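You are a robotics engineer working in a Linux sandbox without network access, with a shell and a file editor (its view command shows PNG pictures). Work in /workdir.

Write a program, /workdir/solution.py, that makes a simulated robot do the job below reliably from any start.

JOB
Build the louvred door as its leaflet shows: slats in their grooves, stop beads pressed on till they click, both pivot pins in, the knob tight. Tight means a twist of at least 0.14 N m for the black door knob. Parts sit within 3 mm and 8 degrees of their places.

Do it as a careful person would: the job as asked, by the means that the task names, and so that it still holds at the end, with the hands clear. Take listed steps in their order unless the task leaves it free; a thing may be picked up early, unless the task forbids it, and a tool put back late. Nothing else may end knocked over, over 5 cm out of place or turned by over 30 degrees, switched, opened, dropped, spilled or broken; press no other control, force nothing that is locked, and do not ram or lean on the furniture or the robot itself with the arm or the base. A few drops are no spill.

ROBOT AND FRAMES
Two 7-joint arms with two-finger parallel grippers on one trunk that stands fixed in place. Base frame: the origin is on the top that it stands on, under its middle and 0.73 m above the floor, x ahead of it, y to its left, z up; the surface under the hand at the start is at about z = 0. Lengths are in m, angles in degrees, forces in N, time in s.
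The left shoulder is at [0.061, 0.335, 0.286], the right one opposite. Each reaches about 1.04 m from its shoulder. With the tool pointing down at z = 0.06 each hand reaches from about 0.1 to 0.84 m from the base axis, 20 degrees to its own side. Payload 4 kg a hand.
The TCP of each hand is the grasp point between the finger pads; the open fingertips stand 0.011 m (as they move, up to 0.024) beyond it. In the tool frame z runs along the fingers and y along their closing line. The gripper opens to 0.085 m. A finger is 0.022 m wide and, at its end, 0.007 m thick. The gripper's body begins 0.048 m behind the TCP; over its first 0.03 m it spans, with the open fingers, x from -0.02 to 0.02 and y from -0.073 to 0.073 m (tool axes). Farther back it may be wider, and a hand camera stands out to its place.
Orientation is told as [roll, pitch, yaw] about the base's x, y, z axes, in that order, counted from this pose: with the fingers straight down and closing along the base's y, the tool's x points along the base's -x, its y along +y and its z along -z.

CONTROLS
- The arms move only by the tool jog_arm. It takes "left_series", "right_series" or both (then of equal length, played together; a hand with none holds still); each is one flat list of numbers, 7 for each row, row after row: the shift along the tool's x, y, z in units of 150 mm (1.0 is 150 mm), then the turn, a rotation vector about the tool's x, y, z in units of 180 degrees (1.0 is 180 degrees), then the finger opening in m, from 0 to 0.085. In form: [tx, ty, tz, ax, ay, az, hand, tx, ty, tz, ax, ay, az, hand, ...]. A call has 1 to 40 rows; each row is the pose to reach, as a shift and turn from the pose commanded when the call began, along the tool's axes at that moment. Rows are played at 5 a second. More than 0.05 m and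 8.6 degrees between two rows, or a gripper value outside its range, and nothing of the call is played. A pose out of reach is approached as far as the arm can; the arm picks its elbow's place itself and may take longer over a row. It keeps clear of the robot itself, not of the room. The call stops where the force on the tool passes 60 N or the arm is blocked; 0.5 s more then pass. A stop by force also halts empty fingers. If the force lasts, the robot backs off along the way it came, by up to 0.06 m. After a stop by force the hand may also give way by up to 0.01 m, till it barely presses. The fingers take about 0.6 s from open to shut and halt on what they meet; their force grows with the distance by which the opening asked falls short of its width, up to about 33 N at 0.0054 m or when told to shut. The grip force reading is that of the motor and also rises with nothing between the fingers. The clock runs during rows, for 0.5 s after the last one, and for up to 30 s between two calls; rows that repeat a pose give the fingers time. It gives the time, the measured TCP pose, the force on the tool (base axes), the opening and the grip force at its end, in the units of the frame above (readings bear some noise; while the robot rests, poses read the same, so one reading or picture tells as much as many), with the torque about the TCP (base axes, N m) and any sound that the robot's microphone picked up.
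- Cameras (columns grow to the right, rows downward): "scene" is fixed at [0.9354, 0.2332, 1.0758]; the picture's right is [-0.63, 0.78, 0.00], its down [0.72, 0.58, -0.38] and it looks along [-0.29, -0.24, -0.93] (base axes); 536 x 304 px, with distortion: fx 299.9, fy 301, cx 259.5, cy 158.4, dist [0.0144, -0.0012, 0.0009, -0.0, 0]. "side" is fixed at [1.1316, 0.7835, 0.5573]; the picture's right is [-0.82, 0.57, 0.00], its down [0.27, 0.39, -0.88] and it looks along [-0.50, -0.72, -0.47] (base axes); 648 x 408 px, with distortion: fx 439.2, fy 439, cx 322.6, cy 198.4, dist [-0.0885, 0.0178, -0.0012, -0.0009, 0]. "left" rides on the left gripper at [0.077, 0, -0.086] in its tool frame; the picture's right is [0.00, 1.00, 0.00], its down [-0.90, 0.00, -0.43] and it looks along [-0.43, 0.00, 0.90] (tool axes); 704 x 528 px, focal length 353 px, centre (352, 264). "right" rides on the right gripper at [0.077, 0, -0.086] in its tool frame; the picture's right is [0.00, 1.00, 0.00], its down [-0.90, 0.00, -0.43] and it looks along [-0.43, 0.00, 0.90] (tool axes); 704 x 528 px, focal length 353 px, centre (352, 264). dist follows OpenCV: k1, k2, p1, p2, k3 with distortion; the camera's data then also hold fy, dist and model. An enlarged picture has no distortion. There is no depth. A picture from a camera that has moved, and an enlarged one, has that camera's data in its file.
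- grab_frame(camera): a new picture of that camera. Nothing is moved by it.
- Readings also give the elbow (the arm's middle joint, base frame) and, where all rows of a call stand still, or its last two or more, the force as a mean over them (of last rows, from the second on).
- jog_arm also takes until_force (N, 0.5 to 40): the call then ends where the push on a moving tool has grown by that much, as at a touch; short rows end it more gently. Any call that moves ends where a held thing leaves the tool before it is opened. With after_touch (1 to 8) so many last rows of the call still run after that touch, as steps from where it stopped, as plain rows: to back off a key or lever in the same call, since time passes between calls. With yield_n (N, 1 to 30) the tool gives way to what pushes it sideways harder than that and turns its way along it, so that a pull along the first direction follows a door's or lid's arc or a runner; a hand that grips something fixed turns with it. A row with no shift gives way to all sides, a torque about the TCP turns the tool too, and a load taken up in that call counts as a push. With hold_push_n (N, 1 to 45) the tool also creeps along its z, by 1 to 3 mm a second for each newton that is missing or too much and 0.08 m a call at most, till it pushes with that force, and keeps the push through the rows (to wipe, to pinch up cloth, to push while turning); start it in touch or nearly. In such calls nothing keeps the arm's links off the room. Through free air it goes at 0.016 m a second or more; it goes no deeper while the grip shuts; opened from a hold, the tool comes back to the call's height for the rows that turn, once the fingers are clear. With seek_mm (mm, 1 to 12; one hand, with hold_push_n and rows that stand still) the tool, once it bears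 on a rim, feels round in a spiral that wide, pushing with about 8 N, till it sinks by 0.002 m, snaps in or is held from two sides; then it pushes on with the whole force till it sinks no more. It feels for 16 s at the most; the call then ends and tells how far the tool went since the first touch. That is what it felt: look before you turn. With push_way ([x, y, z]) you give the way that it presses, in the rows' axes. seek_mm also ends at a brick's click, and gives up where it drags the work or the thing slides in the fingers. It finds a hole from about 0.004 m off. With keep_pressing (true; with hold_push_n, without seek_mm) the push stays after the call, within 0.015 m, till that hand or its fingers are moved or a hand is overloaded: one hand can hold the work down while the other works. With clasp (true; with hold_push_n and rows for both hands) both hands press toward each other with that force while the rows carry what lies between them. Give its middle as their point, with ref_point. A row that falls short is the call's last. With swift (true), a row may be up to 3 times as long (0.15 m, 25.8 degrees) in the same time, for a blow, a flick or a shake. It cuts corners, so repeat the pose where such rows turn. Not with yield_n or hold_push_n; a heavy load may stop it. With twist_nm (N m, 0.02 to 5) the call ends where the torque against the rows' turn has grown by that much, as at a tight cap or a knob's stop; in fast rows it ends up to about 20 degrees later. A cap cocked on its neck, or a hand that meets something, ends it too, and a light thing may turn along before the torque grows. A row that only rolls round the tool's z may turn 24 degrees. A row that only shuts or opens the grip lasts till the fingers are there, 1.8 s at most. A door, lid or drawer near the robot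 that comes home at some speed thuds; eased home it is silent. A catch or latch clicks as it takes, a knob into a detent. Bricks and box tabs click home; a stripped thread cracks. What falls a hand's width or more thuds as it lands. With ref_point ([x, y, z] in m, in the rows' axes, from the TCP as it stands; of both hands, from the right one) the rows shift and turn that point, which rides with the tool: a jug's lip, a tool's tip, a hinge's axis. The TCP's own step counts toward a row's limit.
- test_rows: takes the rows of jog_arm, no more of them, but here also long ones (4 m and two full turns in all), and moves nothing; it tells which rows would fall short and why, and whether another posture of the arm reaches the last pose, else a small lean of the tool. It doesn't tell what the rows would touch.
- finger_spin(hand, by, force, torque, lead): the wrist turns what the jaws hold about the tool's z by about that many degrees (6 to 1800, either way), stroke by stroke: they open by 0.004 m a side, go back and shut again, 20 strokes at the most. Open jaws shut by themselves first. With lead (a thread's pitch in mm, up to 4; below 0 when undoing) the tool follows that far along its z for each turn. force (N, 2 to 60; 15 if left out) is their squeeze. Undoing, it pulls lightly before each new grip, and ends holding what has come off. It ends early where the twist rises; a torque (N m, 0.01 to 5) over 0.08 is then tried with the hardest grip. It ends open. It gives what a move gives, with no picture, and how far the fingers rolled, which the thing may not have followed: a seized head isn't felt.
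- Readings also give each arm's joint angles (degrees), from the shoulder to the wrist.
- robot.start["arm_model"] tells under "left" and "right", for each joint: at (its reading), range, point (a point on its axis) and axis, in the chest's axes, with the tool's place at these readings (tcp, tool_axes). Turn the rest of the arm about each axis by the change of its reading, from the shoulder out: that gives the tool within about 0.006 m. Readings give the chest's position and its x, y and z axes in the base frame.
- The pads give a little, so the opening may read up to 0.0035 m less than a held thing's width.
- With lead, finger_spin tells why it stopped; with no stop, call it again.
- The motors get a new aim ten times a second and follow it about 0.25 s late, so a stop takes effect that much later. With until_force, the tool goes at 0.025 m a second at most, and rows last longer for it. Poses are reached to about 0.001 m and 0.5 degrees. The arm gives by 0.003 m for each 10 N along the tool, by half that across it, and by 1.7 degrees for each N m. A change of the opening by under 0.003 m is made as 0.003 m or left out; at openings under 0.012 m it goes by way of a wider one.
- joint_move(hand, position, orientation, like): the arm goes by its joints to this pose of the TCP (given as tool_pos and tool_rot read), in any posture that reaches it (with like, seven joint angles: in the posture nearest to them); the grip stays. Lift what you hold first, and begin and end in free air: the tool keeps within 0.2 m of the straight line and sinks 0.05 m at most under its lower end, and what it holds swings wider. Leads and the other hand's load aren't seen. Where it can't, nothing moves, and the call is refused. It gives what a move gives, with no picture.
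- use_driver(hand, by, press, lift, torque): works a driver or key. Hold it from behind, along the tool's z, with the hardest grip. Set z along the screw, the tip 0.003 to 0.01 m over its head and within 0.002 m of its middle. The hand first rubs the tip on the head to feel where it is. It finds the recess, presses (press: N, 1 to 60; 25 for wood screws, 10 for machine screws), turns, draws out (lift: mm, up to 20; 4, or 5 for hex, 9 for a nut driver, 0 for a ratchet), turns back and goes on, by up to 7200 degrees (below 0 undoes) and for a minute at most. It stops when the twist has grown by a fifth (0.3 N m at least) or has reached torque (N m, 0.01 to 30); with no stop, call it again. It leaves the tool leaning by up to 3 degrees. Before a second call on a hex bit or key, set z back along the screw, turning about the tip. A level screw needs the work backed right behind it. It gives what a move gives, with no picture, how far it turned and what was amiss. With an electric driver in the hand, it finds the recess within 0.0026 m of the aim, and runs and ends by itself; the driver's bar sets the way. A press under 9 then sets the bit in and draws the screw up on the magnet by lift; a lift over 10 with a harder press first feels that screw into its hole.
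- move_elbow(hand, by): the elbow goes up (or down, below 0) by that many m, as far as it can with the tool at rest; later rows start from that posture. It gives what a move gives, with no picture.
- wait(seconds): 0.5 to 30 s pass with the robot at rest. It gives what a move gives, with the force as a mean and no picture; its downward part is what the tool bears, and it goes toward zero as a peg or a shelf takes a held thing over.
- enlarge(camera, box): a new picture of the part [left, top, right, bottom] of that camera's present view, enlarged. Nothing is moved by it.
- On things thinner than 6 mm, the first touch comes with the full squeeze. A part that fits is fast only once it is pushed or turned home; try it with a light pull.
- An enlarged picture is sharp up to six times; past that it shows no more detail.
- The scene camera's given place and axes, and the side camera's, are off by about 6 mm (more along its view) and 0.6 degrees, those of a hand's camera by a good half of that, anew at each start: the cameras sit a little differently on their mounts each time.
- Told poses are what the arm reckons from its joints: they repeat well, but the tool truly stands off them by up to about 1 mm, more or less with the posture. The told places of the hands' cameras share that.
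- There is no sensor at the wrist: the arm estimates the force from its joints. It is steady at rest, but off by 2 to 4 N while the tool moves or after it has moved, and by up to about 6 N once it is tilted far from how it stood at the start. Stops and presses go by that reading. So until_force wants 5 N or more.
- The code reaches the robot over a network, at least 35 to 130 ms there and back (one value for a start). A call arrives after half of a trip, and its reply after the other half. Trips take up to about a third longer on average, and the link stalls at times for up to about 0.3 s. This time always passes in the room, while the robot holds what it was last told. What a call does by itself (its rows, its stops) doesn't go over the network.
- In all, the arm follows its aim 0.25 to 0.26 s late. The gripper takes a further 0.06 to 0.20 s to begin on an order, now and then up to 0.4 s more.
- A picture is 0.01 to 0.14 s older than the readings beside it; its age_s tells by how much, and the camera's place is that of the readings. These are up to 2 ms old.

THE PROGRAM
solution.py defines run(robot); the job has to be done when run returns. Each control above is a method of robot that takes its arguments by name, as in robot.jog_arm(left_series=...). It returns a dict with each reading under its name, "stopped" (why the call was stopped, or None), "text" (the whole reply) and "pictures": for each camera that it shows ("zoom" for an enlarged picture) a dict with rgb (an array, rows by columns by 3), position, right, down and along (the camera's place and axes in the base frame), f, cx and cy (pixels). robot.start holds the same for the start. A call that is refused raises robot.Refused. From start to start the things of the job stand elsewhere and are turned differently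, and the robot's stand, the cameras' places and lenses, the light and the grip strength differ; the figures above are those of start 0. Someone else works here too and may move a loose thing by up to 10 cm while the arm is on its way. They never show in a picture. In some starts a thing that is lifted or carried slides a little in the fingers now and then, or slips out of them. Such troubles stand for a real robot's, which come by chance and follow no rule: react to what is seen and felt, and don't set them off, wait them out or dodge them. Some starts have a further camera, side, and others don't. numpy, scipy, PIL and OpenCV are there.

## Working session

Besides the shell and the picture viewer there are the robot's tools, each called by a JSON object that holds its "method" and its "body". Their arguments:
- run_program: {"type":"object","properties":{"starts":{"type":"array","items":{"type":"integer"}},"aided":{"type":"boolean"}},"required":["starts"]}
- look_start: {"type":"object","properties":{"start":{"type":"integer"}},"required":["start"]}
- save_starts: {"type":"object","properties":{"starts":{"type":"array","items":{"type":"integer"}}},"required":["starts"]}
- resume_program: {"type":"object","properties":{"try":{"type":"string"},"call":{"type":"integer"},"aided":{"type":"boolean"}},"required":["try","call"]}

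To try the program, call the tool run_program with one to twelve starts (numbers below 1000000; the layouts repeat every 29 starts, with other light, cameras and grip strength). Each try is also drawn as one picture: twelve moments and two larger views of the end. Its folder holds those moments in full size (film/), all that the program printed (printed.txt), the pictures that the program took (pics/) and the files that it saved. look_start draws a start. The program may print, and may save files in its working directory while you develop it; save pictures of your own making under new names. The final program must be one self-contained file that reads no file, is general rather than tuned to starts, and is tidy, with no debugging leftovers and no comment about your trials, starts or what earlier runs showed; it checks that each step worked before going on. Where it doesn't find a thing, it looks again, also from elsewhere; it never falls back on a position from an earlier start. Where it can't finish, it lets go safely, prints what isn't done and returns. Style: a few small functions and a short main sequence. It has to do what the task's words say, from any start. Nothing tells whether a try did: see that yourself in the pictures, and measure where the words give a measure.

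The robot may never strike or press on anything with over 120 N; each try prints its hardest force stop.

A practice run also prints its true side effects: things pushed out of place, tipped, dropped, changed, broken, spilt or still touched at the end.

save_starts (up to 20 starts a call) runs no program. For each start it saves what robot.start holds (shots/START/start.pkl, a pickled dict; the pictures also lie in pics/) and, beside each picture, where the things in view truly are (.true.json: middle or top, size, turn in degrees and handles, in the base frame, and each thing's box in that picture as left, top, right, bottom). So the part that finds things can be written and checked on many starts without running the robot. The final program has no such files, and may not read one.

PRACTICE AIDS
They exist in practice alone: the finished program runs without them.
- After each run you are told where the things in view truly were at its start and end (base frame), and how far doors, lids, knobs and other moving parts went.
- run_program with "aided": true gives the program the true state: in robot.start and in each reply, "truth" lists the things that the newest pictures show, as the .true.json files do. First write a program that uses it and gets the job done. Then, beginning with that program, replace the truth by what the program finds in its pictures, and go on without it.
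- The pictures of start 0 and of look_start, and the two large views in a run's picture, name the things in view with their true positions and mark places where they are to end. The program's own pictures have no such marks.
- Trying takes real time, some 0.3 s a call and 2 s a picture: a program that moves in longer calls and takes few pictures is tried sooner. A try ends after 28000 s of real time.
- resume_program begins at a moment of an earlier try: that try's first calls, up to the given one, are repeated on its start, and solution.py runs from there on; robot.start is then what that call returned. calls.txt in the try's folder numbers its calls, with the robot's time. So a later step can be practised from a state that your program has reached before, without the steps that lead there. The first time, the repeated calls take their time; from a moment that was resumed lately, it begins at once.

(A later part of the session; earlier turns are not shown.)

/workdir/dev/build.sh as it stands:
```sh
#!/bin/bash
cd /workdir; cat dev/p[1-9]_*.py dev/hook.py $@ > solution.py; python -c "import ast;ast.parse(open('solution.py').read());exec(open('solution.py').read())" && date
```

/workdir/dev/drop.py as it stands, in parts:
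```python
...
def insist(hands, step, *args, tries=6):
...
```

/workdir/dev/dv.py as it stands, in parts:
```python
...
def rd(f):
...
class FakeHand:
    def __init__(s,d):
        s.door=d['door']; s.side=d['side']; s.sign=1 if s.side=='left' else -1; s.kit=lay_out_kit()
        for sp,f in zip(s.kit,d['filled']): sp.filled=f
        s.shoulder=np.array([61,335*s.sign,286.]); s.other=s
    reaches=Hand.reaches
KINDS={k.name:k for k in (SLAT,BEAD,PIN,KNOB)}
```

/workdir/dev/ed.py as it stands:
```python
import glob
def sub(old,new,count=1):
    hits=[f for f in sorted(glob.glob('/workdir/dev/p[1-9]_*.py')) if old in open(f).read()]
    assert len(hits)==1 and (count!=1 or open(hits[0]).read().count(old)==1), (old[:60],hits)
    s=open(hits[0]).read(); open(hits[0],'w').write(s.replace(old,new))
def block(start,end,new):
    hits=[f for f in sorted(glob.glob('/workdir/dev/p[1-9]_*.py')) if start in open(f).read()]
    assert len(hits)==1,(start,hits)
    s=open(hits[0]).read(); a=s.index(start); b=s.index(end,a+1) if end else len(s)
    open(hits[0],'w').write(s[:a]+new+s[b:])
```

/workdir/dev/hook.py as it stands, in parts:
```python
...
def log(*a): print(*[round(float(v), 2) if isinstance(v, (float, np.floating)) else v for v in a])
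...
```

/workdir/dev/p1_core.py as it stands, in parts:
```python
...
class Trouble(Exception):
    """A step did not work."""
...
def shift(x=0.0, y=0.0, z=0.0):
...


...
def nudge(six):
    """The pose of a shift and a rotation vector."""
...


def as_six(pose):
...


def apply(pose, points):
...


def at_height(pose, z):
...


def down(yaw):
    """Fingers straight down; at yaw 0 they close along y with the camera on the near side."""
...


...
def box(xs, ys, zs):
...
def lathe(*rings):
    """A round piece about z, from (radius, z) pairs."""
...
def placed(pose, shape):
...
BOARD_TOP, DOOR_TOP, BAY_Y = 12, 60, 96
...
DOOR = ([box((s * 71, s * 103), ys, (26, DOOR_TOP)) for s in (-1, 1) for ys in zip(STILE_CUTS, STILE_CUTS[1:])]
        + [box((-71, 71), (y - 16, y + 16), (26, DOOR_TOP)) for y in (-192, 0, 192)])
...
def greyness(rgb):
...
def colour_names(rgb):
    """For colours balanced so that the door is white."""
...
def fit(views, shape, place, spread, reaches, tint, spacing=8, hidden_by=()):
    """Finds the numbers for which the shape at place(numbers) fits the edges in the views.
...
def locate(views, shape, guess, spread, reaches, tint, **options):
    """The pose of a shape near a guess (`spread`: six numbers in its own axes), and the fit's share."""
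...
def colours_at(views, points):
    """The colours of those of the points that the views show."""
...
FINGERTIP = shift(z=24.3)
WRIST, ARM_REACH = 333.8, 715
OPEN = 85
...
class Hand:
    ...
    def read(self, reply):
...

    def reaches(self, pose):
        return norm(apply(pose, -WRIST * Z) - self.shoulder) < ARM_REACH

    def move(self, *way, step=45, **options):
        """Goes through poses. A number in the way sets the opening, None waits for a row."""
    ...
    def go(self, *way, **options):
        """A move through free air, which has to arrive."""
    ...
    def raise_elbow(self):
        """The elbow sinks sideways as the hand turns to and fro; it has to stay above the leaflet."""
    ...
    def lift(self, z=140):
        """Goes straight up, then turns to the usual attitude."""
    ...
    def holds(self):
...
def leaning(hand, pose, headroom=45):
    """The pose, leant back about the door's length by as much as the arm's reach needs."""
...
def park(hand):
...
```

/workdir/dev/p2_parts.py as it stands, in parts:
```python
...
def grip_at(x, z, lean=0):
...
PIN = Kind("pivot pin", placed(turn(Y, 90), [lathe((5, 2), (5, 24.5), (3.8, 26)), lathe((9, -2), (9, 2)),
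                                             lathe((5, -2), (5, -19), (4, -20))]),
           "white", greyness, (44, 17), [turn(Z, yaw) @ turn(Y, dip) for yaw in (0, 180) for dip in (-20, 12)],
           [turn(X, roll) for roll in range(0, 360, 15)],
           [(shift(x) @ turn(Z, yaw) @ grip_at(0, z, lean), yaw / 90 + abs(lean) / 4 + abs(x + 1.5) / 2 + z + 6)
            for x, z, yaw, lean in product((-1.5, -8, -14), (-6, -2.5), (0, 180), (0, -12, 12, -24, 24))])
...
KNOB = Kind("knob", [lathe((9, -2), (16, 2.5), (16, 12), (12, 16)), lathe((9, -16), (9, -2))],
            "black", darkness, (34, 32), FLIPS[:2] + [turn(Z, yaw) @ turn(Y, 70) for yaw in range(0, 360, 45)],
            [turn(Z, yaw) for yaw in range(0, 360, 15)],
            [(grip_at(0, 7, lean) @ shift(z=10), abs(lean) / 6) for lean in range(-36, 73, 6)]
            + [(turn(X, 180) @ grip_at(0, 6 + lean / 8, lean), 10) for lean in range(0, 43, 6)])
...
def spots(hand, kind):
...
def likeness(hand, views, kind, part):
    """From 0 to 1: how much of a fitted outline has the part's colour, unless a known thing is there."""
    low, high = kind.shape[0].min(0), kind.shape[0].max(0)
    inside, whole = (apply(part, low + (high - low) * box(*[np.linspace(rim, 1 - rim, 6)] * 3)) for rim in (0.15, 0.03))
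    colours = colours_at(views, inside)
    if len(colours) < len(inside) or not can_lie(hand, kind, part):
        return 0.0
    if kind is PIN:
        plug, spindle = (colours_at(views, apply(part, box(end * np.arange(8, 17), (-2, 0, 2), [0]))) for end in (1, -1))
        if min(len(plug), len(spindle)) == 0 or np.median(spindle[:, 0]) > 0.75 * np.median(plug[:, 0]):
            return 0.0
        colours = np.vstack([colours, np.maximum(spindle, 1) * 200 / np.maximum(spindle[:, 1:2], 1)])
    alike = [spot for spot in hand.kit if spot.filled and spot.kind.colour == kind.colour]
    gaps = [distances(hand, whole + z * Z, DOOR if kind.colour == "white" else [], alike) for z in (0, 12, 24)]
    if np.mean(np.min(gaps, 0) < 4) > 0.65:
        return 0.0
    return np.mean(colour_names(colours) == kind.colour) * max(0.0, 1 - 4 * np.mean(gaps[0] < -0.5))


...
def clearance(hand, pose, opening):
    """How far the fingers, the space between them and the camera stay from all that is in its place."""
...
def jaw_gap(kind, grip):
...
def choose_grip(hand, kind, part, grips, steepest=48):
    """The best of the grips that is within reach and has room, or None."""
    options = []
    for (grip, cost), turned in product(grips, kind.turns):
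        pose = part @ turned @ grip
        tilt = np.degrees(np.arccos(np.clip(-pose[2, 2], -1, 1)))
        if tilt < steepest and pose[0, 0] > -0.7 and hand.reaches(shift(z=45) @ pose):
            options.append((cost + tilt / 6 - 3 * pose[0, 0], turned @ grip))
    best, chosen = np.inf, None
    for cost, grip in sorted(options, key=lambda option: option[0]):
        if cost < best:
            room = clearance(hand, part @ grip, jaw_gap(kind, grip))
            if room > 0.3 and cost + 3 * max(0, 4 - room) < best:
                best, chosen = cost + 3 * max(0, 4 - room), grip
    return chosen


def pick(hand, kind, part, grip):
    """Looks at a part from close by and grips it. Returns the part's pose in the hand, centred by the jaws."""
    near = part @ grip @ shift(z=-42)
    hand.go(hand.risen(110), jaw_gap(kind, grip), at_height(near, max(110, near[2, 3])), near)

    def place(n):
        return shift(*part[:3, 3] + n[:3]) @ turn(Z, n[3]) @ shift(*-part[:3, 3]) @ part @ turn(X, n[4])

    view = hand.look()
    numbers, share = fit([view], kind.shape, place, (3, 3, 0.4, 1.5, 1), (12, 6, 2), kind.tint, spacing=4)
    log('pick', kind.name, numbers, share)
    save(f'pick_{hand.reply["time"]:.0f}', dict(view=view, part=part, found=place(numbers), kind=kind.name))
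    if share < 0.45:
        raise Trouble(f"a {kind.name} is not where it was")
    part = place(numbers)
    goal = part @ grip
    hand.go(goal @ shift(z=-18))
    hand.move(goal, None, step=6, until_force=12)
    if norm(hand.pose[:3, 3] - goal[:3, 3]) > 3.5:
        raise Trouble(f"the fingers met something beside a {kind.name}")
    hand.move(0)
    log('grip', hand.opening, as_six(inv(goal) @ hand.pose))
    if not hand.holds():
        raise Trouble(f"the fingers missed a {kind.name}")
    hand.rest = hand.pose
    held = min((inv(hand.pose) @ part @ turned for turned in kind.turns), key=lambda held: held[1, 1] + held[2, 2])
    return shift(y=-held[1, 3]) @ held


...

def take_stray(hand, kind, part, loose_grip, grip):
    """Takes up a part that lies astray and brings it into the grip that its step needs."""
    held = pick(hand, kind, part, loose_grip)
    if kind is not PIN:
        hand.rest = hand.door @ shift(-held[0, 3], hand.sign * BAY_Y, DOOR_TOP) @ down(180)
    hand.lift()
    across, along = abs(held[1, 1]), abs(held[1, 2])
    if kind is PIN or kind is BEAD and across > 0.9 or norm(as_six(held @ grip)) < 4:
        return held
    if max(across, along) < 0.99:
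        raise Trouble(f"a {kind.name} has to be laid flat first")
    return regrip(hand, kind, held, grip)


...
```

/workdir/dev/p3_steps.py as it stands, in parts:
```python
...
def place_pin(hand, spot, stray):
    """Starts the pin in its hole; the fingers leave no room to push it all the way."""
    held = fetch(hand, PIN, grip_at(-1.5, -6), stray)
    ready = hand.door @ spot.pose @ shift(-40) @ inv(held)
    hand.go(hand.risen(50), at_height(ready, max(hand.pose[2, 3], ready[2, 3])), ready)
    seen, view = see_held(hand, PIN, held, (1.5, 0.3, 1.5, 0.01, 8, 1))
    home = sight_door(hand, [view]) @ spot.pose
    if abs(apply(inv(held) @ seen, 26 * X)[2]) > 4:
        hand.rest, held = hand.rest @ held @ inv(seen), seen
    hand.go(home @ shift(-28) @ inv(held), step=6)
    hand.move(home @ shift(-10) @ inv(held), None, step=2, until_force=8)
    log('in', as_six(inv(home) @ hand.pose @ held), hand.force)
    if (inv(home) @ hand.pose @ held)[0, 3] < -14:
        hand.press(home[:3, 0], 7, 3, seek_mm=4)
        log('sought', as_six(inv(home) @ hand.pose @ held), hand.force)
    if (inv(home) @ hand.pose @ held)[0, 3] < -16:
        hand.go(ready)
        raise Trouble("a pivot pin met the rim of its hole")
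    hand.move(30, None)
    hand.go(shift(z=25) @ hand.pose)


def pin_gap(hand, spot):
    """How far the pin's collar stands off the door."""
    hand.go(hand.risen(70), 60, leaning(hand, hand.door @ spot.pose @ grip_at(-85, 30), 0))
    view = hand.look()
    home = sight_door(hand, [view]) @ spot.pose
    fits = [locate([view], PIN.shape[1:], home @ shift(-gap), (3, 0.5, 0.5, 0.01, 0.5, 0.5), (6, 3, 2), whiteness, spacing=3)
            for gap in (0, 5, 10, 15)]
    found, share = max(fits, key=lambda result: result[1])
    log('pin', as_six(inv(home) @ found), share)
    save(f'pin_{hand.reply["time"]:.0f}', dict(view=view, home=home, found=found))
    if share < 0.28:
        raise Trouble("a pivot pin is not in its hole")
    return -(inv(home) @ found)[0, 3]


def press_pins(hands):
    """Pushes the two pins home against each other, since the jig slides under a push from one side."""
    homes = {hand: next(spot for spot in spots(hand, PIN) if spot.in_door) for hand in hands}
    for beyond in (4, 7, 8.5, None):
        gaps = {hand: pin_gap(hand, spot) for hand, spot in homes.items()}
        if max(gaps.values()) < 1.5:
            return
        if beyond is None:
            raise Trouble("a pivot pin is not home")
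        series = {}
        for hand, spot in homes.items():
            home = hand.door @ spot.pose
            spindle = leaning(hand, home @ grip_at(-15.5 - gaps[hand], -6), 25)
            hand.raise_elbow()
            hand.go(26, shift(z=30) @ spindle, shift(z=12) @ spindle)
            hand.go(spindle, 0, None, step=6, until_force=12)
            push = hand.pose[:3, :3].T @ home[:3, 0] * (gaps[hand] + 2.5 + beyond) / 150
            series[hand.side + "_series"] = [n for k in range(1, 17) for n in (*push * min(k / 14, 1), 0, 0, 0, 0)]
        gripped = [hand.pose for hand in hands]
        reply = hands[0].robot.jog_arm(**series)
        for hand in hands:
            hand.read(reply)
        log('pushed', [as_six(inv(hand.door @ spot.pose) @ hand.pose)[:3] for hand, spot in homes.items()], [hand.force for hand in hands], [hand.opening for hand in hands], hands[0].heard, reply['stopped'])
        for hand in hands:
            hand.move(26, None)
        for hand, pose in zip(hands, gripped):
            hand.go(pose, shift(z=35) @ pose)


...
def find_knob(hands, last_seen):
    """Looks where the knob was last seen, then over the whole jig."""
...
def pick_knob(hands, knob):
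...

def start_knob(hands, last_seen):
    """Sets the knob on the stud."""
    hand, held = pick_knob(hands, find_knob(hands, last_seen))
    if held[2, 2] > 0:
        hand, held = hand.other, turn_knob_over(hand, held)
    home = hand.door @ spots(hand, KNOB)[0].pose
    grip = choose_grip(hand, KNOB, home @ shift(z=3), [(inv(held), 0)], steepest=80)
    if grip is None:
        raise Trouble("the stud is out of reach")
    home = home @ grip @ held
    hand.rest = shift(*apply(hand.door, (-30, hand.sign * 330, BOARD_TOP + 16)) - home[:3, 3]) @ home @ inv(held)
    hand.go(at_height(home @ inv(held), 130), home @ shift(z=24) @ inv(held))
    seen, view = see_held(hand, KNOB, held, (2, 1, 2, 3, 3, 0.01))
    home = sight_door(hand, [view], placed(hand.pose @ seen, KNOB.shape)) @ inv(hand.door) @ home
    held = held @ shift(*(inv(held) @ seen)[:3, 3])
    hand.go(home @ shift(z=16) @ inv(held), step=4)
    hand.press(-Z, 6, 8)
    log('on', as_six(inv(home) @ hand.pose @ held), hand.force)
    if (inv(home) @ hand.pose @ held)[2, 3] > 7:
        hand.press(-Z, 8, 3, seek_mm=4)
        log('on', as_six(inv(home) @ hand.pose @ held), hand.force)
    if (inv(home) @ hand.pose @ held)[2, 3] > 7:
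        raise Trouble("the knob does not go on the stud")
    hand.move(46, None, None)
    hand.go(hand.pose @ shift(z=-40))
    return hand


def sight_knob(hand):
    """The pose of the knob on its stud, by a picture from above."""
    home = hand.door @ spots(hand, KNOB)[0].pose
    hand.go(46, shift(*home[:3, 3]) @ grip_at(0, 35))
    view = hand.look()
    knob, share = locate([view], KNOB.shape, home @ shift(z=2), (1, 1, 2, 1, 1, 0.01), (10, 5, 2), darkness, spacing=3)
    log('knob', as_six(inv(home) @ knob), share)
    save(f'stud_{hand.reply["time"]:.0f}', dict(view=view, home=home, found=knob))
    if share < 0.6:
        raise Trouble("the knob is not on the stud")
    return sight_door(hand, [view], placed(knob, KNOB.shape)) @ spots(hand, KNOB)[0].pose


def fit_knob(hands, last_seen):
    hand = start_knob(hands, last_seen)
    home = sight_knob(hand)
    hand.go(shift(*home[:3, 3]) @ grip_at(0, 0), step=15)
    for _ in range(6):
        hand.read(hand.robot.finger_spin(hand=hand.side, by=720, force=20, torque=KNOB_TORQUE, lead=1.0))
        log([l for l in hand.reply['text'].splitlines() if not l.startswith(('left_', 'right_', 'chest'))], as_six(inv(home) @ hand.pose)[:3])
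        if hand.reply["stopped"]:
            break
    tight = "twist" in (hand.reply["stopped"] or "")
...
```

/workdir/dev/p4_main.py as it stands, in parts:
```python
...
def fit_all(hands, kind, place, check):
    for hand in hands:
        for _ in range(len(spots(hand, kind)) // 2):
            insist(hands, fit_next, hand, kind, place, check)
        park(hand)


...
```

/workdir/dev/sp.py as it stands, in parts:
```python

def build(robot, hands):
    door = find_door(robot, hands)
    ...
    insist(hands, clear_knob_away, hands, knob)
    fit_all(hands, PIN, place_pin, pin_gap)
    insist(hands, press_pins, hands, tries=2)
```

```bash
cd /workdir; cat > /tmp/e1.py <<'EOF'
import sys; sys.path.insert(0,'/workdir/dev')
from ed import sub, block
sub('''            [(grip_at(0, 7, lean) @ shift(z=10), abs(lean) / 6) for lean in range(-36, 73, 6)]
''','''            [(grip_at(0, 7, lean) @ shift(z=depth), abs(lean) / 6 + 10 - depth)
             for lean in range(-36, 73, 6) for depth in (10, 4)]
''')
EOF
python /tmp/e1.py; cat > dev/t22.py <<'EOF'
exec(open('/workdir/dev/dv.py').read())
key=lambda f:int(f.split('_')[-1][:-4])
f=sorted(glob.glob('/workdir/runs/026_start69/search_*'),key=key)[-1]
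d=rd(f); p=d['door']@nudge([201.75,64.3,25.17,-40.06,58.64,49.2])
for side in ('left','right'):
    d['side']=side; h=FakeHand(d); print(side, as_six(d['door']))
    for (grip,cost),t in product(KNOB.grips,KNOB.turns):
        pose=p@t@grip; tilt=np.degrees(np.arccos(-pose[2,2]))
        if tilt<60:
            c=clearance(h,pose,jaw_gap(KNOB,t@grip)); r=norm(apply(shift(z=45)@pose,-WRIST*Z)-h.shoulder)
            if c>-1 and r<740: print(round(tilt),round(pose[0,0],2),round(r),round(c,1),round(cost),end=' | ')
    print(choose_grip(h,KNOB,p,KNOB.grips))
for f in sorted(glob.glob('/workdir/runs/02[26]_*/stud_*')):
    d=rd(f); c=colours_at([d['view']],apply(d['found'],lathe((5,16),(10,16))))
    knob, share = locate([d['view']], KNOB.shape, d['home'] @ shift(z=2), (1, 1, 2, 1, 1, 0.01), (10, 5, 2), darkness, spacing=3)
    print(f[-22:-4], round(share,2), round(np.mean(colour_names(c)=='black'),2), np.median(c,0).round(), end=' | ')
EOF
python dev/t22.py
```

```text
left [585.04 109.92   0.     0.    -0.    -0.01]
10 0.5 739 0.9 16 | 6 0.5 727 1.6 17 | 7 0.49 716 1.6 18 | None
right [585.04 109.92   0.     0.    -0.    -0.01]
None
2_start36/stud_613 0.64 1.0 [38. 38. 40.] | 2_start36/stud_798 0.65 1.0 [41. 41. 43.] | 2_start39/stud_721 0.61 1.0 [34. 33. 34.] | 2_start39/stud_913 0.64 1.0 [35. 33. 34.] | _start41/stud_1030 0.62 1.0 [41. 39. 39.] | 2_start41/stud_835 0.61 1.0 [37. 35. 35.] | _start48/stud_1085 0.74 1.0 [36. 35. 35.] | 2_start48/stud_890 0.71 1.0 [35. 34. 35.] | 2_start54/stud_647 0.65 1.0 [30. 28. 29.] | 2_start54/stud_841 0.66 1.0 [30. 29. 30.] | 2_start56/stud_682 0.63 1.0 [40. 38. 37.] | 2_start56/stud_874 0.63 1.0 [41. 39. 39.] | 6_start58/stud_677 0.71 1.0 [38. 37. 39.] | 6_start58/stud_862 0.67 1.0 [36. 36. 37.] | 6_start60/stud_706 0.62 1.0 [38. 37.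 38.] | 6_start60/stud_891 0.62 1.0 [37. 36. 38.] | 6_start61/stud_617 0.61 1.0 [38. 35. 34.] | 6_start61/stud_811 0.58 1.0 [37. 33. 33.] | 6_start61/stud_886 0.63 1.0 [38. 35. 33.] | 6_start61/stud_903 0.62 1.0 [38. 35. 35.] | 6_start66/stud_681 0.63 1.0 [46. 43. 43.] | 6_start66/stud_864 0.64 1.0 [43. 40. 40.] | 6_start71/stud_795 0.7 1.0 [32. 32. 34.] | 6_start71/stud_988 0.68 1.0 [36. 35. 37.] | 6_start74/stud_657 0.62 1.0 [33. 33. 35.] | 6_start74/stud_851 0.62 1.0 [33. 34. 36.] | 6_start75/stud_642 0.71 1.0 [47. 45. 44.] | 6_start75/stud_836 0.63 1.0 [43. 40. 40.] | 6_start78/stud_646 0.65 1.0 [41. 41. 41.] | 6_start78/stud_830 0.65 1.0 [38. 37. 38.] | 
```

```bash
cd /workdir; cat > /tmp/e2.py <<'EOF'
import sys; sys.path.insert(0,'/workdir/dev')
from ed import sub, block
sub('''    def reaches(self, pose):
        return norm(apply(pose, -WRIST * Z) - self.shoulder) < ARM_REACH
''','''    def strain(self, pose):
        """How far beyond its easy reach the arm has to stretch."""
        return max(0.0, norm(apply(pose, -WRIST * Z) - self.shoulder) - EASY_REACH)

    def reaches(self, pose):
        return self.strain(pose) == 0
''')
sub('WRIST, ARM_REACH = 333.8, 715','WRIST, EASY_REACH = 333.8, 715')
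sub('''        if tilt < steepest and pose[0, 0] > -0.7 and hand.reaches(shift(z=45) @ pose):
            options.append((cost + tilt / 6 - 3 * pose[0, 0], turned @ grip))
''','''        strain = hand.strain(at_height(pose, max(110, pose[2, 3] + 45)))
        if tilt < steepest and pose[0, 0] > -0.7 and strain < 13:
            options.append((cost + tilt / 6 - 3 * pose[0, 0] + strain / 2, turned @ grip))
''')
sub('''    numbers, share = fit([view], kind.shape, place, (3, 3, 0.4, 1.5, 1), (12, 6, 2), kind.tint, spacing=4)
''','''    door = placed(hand.door, DOOR) if part[2, 3] < 30 else []
    numbers, share = fit([view], kind.shape, place, (3, 3, 0.4, 1.5, 1), (12, 6, 2), kind.tint, 4, door)
''')
sub('''    if kind is not PIN:
        hand.rest = hand.door @ shift(-held[0, 3], hand.sign * BAY_Y, DOOR_TOP) @ down(180)
    hand.lift()
''','''    if kind is PIN:
        draw_out(hand, part)
    else:
        hand.rest = hand.door @ shift(-held[0, 3], hand.sign * BAY_Y, DOOR_TOP) @ down(180)
    hand.lift()
''')
sub('''def take_stray(''','''def draw_out(hand, pin):
    """A pin that has rolled under the door's end is drawn out before it is lifted."""
    points = apply(inv(hand.door) @ pin, np.vstack(PIN.shape))
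    under = 211 - (hand.sign * points[:, 1]).min()
    if 0 < under < 25 and points[:, 0].min() < 103 and pin[2, 3] < 30:
        hand.go(shift(*hand.sign * under * hand.door[:3, 1] + Z) @ hand.pose, step=6)


def take_stray(''')
sub('''    hand.move(home @ shift(-10) @ inv(held), None, step=2, until_force=8)
''','''    hand.move(home @ shift(-8.5) @ inv(held), None, step=2, until_force=8)
''')
sub('''    if share < 0.28:
        raise Trouble("a pivot pin is not in its hole")
''','''    collar, spindle = box((-1, 0, 1), (-7.5, -6.5, 6.5, 7.5), [0]), box(range(-16, -6, 2), (-2, 0, 2), [0])
    colours = [colours_at([view], apply(found, points)) for points in (collar, spindle)]
    log('grey', [np.median(greyness(rgb)) for rgb in colours])
    if share < 0.2 or not all(len(rgb) and np.median(greyness(rgb)) > 122 for rgb in colours):
        spot.filled = False
        raise Trouble("a pivot pin is not in its hole")
''')
sub('''            hand.go(spindle, 0, None, step=6, until_force=12)
''','''            hand.go(spindle, 0, None, step=6, until_force=12)
            if not hand.holds():
                let_go_of_pins(hands)
                raise Trouble("the fingers missed a pivot pin")
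''') if False else None
sub('''    knob, share = locate([view], KNOB.shape, home @ shift(z=2), (1, 1, 2, 1, 1, 0.01), (10, 5, 2), darkness, spacing=3)
''','''    knob, share = locate([view], KNOB.shape, home @ shift(z=2), (1, 1, 2, 1, 1, 0.01), (10, 5, 2), darkness, spacing=3)
    crown = colour_names(colours_at([view], apply(knob, lathe((5, 16), (10, 16)))))
''')
sub('''    if share < 0.6:
        raise Trouble("the knob is not on the stud")
''','''    if share < 0.4 or (crown == "black").sum() <= 0.7 * len(crown):
        raise Trouble("the knob is not on the stud")
''')
sub('''def start_knob(hands, last_seen):
    """Sets the knob on the stud."""
    hand, held = pick_knob(hands, find_knob(hands, last_seen))
''','''def start_knob(hands, knob):
    """Sets the knob on the stud."""
    hand, held = pick_knob(hands, knob)
''')
sub('''    hand.go(hand.pose @ shift(z=-40))
    return hand
''','''    hand.go(hand.pose @ shift(z=-40))
    park(hand)
''')
sub('''    hand = start_knob(hands, last_seen)
    home = sight_knob(hand)
''','''    """Screws the knob tight, after setting it on the stud unless it is there already."""
    stud = hands[0].door @ spots(hands[0], KNOB)[0].pose
    knob = find_knob(hands, last_seen)
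    if norm(knob[:3, 3] - stud[:3, 3]) > 9 or knob[2, 2] < 0.9:
        start_knob(hands, knob)
    last_seen[:] = stud
    hand = min(hands, key=lambda hand: norm(stud[:3, 3] - hand.shoulder))
    home = sight_knob(hand)
''')
sub('''        for _ in range(len(spots(hand, kind)) // 2):
''','''        while not all(spot.filled for spot in spots(hand, kind) if spot.in_door):
''')
sub('''def build(robot, hands):''','''def fit_pins(hands):
    fit_all(hands, PIN, place_pin, pin_gap)
    press_pins(hands)


def build(robot, hands):''')
sub('''    fit_all(hands, PIN, place_pin, pin_gap)
    insist(hands, press_pins, hands, tries=2)
''','''    insist(hands, fit_pins, hands, tries=3)
''')
EOF
python /tmp/e2.py; python dev/t22.py | head -4 | cut -c1-400
```

```text
left [585.04 109.92   0.     0.    -0.    -0.01]
10 0.5 739 0.9 16 | 6 0.5 727 1.6 17 | 7 0.49 716 1.6 18 | Traceback (most recent call last):
  File "/workdir/dev/t22.py", line 12, in <module>
    print(choose_grip(h,KNOB,p,KNOB.grips))
          ~~~~~~~~~~~^^^^^^^^^^^^^^^^^^^^^
  File "<string>", line 722, in choose_grip
AttributeError: 'FakeHand' object has no attribute 'strain'
```

```bash
cd /workdir; sed -i 's/    reaches=Hand.reaches/    reaches=Hand.reaches; strain=Hand.strain/' dev/dv.py; cat > /tmp/e3.py <<'EOF'
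import sys; sys.path.insert(0,'/workdir/dev')
from ed import sub, block
block('def press_pins(hands):','# ---------------------------------------------------------------- knob','''def push_pins(homes, gaps, beyond):
    """Grips both spindles and pushes them inward at once, `beyond` the door's ends to make up for the arms' give."""
    series = {}
    for hand, spot in homes.items():
        home = hand.door @ spot.pose
        spindle = leaning(hand, home @ grip_at(-15.5 - gaps[hand], -6), 25)
        hand.raise_elbow()
        hand.go(26, shift(z=30) @ spindle, shift(z=12) @ spindle)
        hand.go(spindle, step=6, until_force=12)
        push = hand.pose[:3, :3].T @ home[:3, 0] * (gaps[hand] + beyond) / 150
        series[hand.side + "_series"] = [n for k in range(-2, 17) for n in (*push * np.clip(k / 14, 0, 1), 0, 0, 0, 0)]
    starts = {hand: hand.pose for hand in homes}
    reply = hand.robot.jog_arm(**series)
    for hand in homes:
        hand.read(reply)
    log('pushed', [as_six(inv(hand.door @ spot.pose) @ hand.pose)[:3] for hand, spot in homes.items()], [hand.force for hand in homes], [hand.opening for hand in homes], hand.heard, reply['stopped'])
    for hand in homes:
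        hand.move(26, None)
    for hand, start in starts.items():
        hand.go(start, shift(z=35) @ start)


def press_pins(hands):
    """Pushes the two pins home against each other, since the jig slides under a push from one side."""
    homes = {hand: next(spot for spot in spots(hand, PIN) if spot.in_door) for hand in hands}
    for beyond in (6.5, 9.5, 11, None):
        gaps = {hand: pin_gap(hand, spot) for hand, spot in homes.items()}
        if max(gaps.values()) < 1.5:
            return
        if beyond is None:
            raise Trouble("a pivot pin is not home")
        push_pins(homes, gaps, beyond)


''')
EOF
python /tmp/e3.py; python dev/t22.py | head -8 | cut -c1-200; dev/build.sh
```

```text
left [585.04 109.92   0.     0.    -0.    -0.01]
10 0.5 739 0.9 16 | 6 0.5 727 1.6 17 | 7 0.49 716 1.6 18 | [[ 0.31 -0.    0.95  3.8 ]
 [-0.   -1.    0.    0.  ]
 [ 0.95 -0.   -0.31  5.76]
 [ 0.    0.    0.    1.  ]]
right [585.04 109.92   0.     0.    -0.    -0.01]
None
2_start36/stud_613 0.64 1.0 [38. 38. 40.] | 2_start36/stud_798 0.65 1.0 [41. 41. 43.] | 2_start39/stud_721 0.61 1.0 [34. 33. 34.] | 2_start39/stud_913 0.64 1.0 [35. 33. 34.] | _start41/stud_1030 0.62 
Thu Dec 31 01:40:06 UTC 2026
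```

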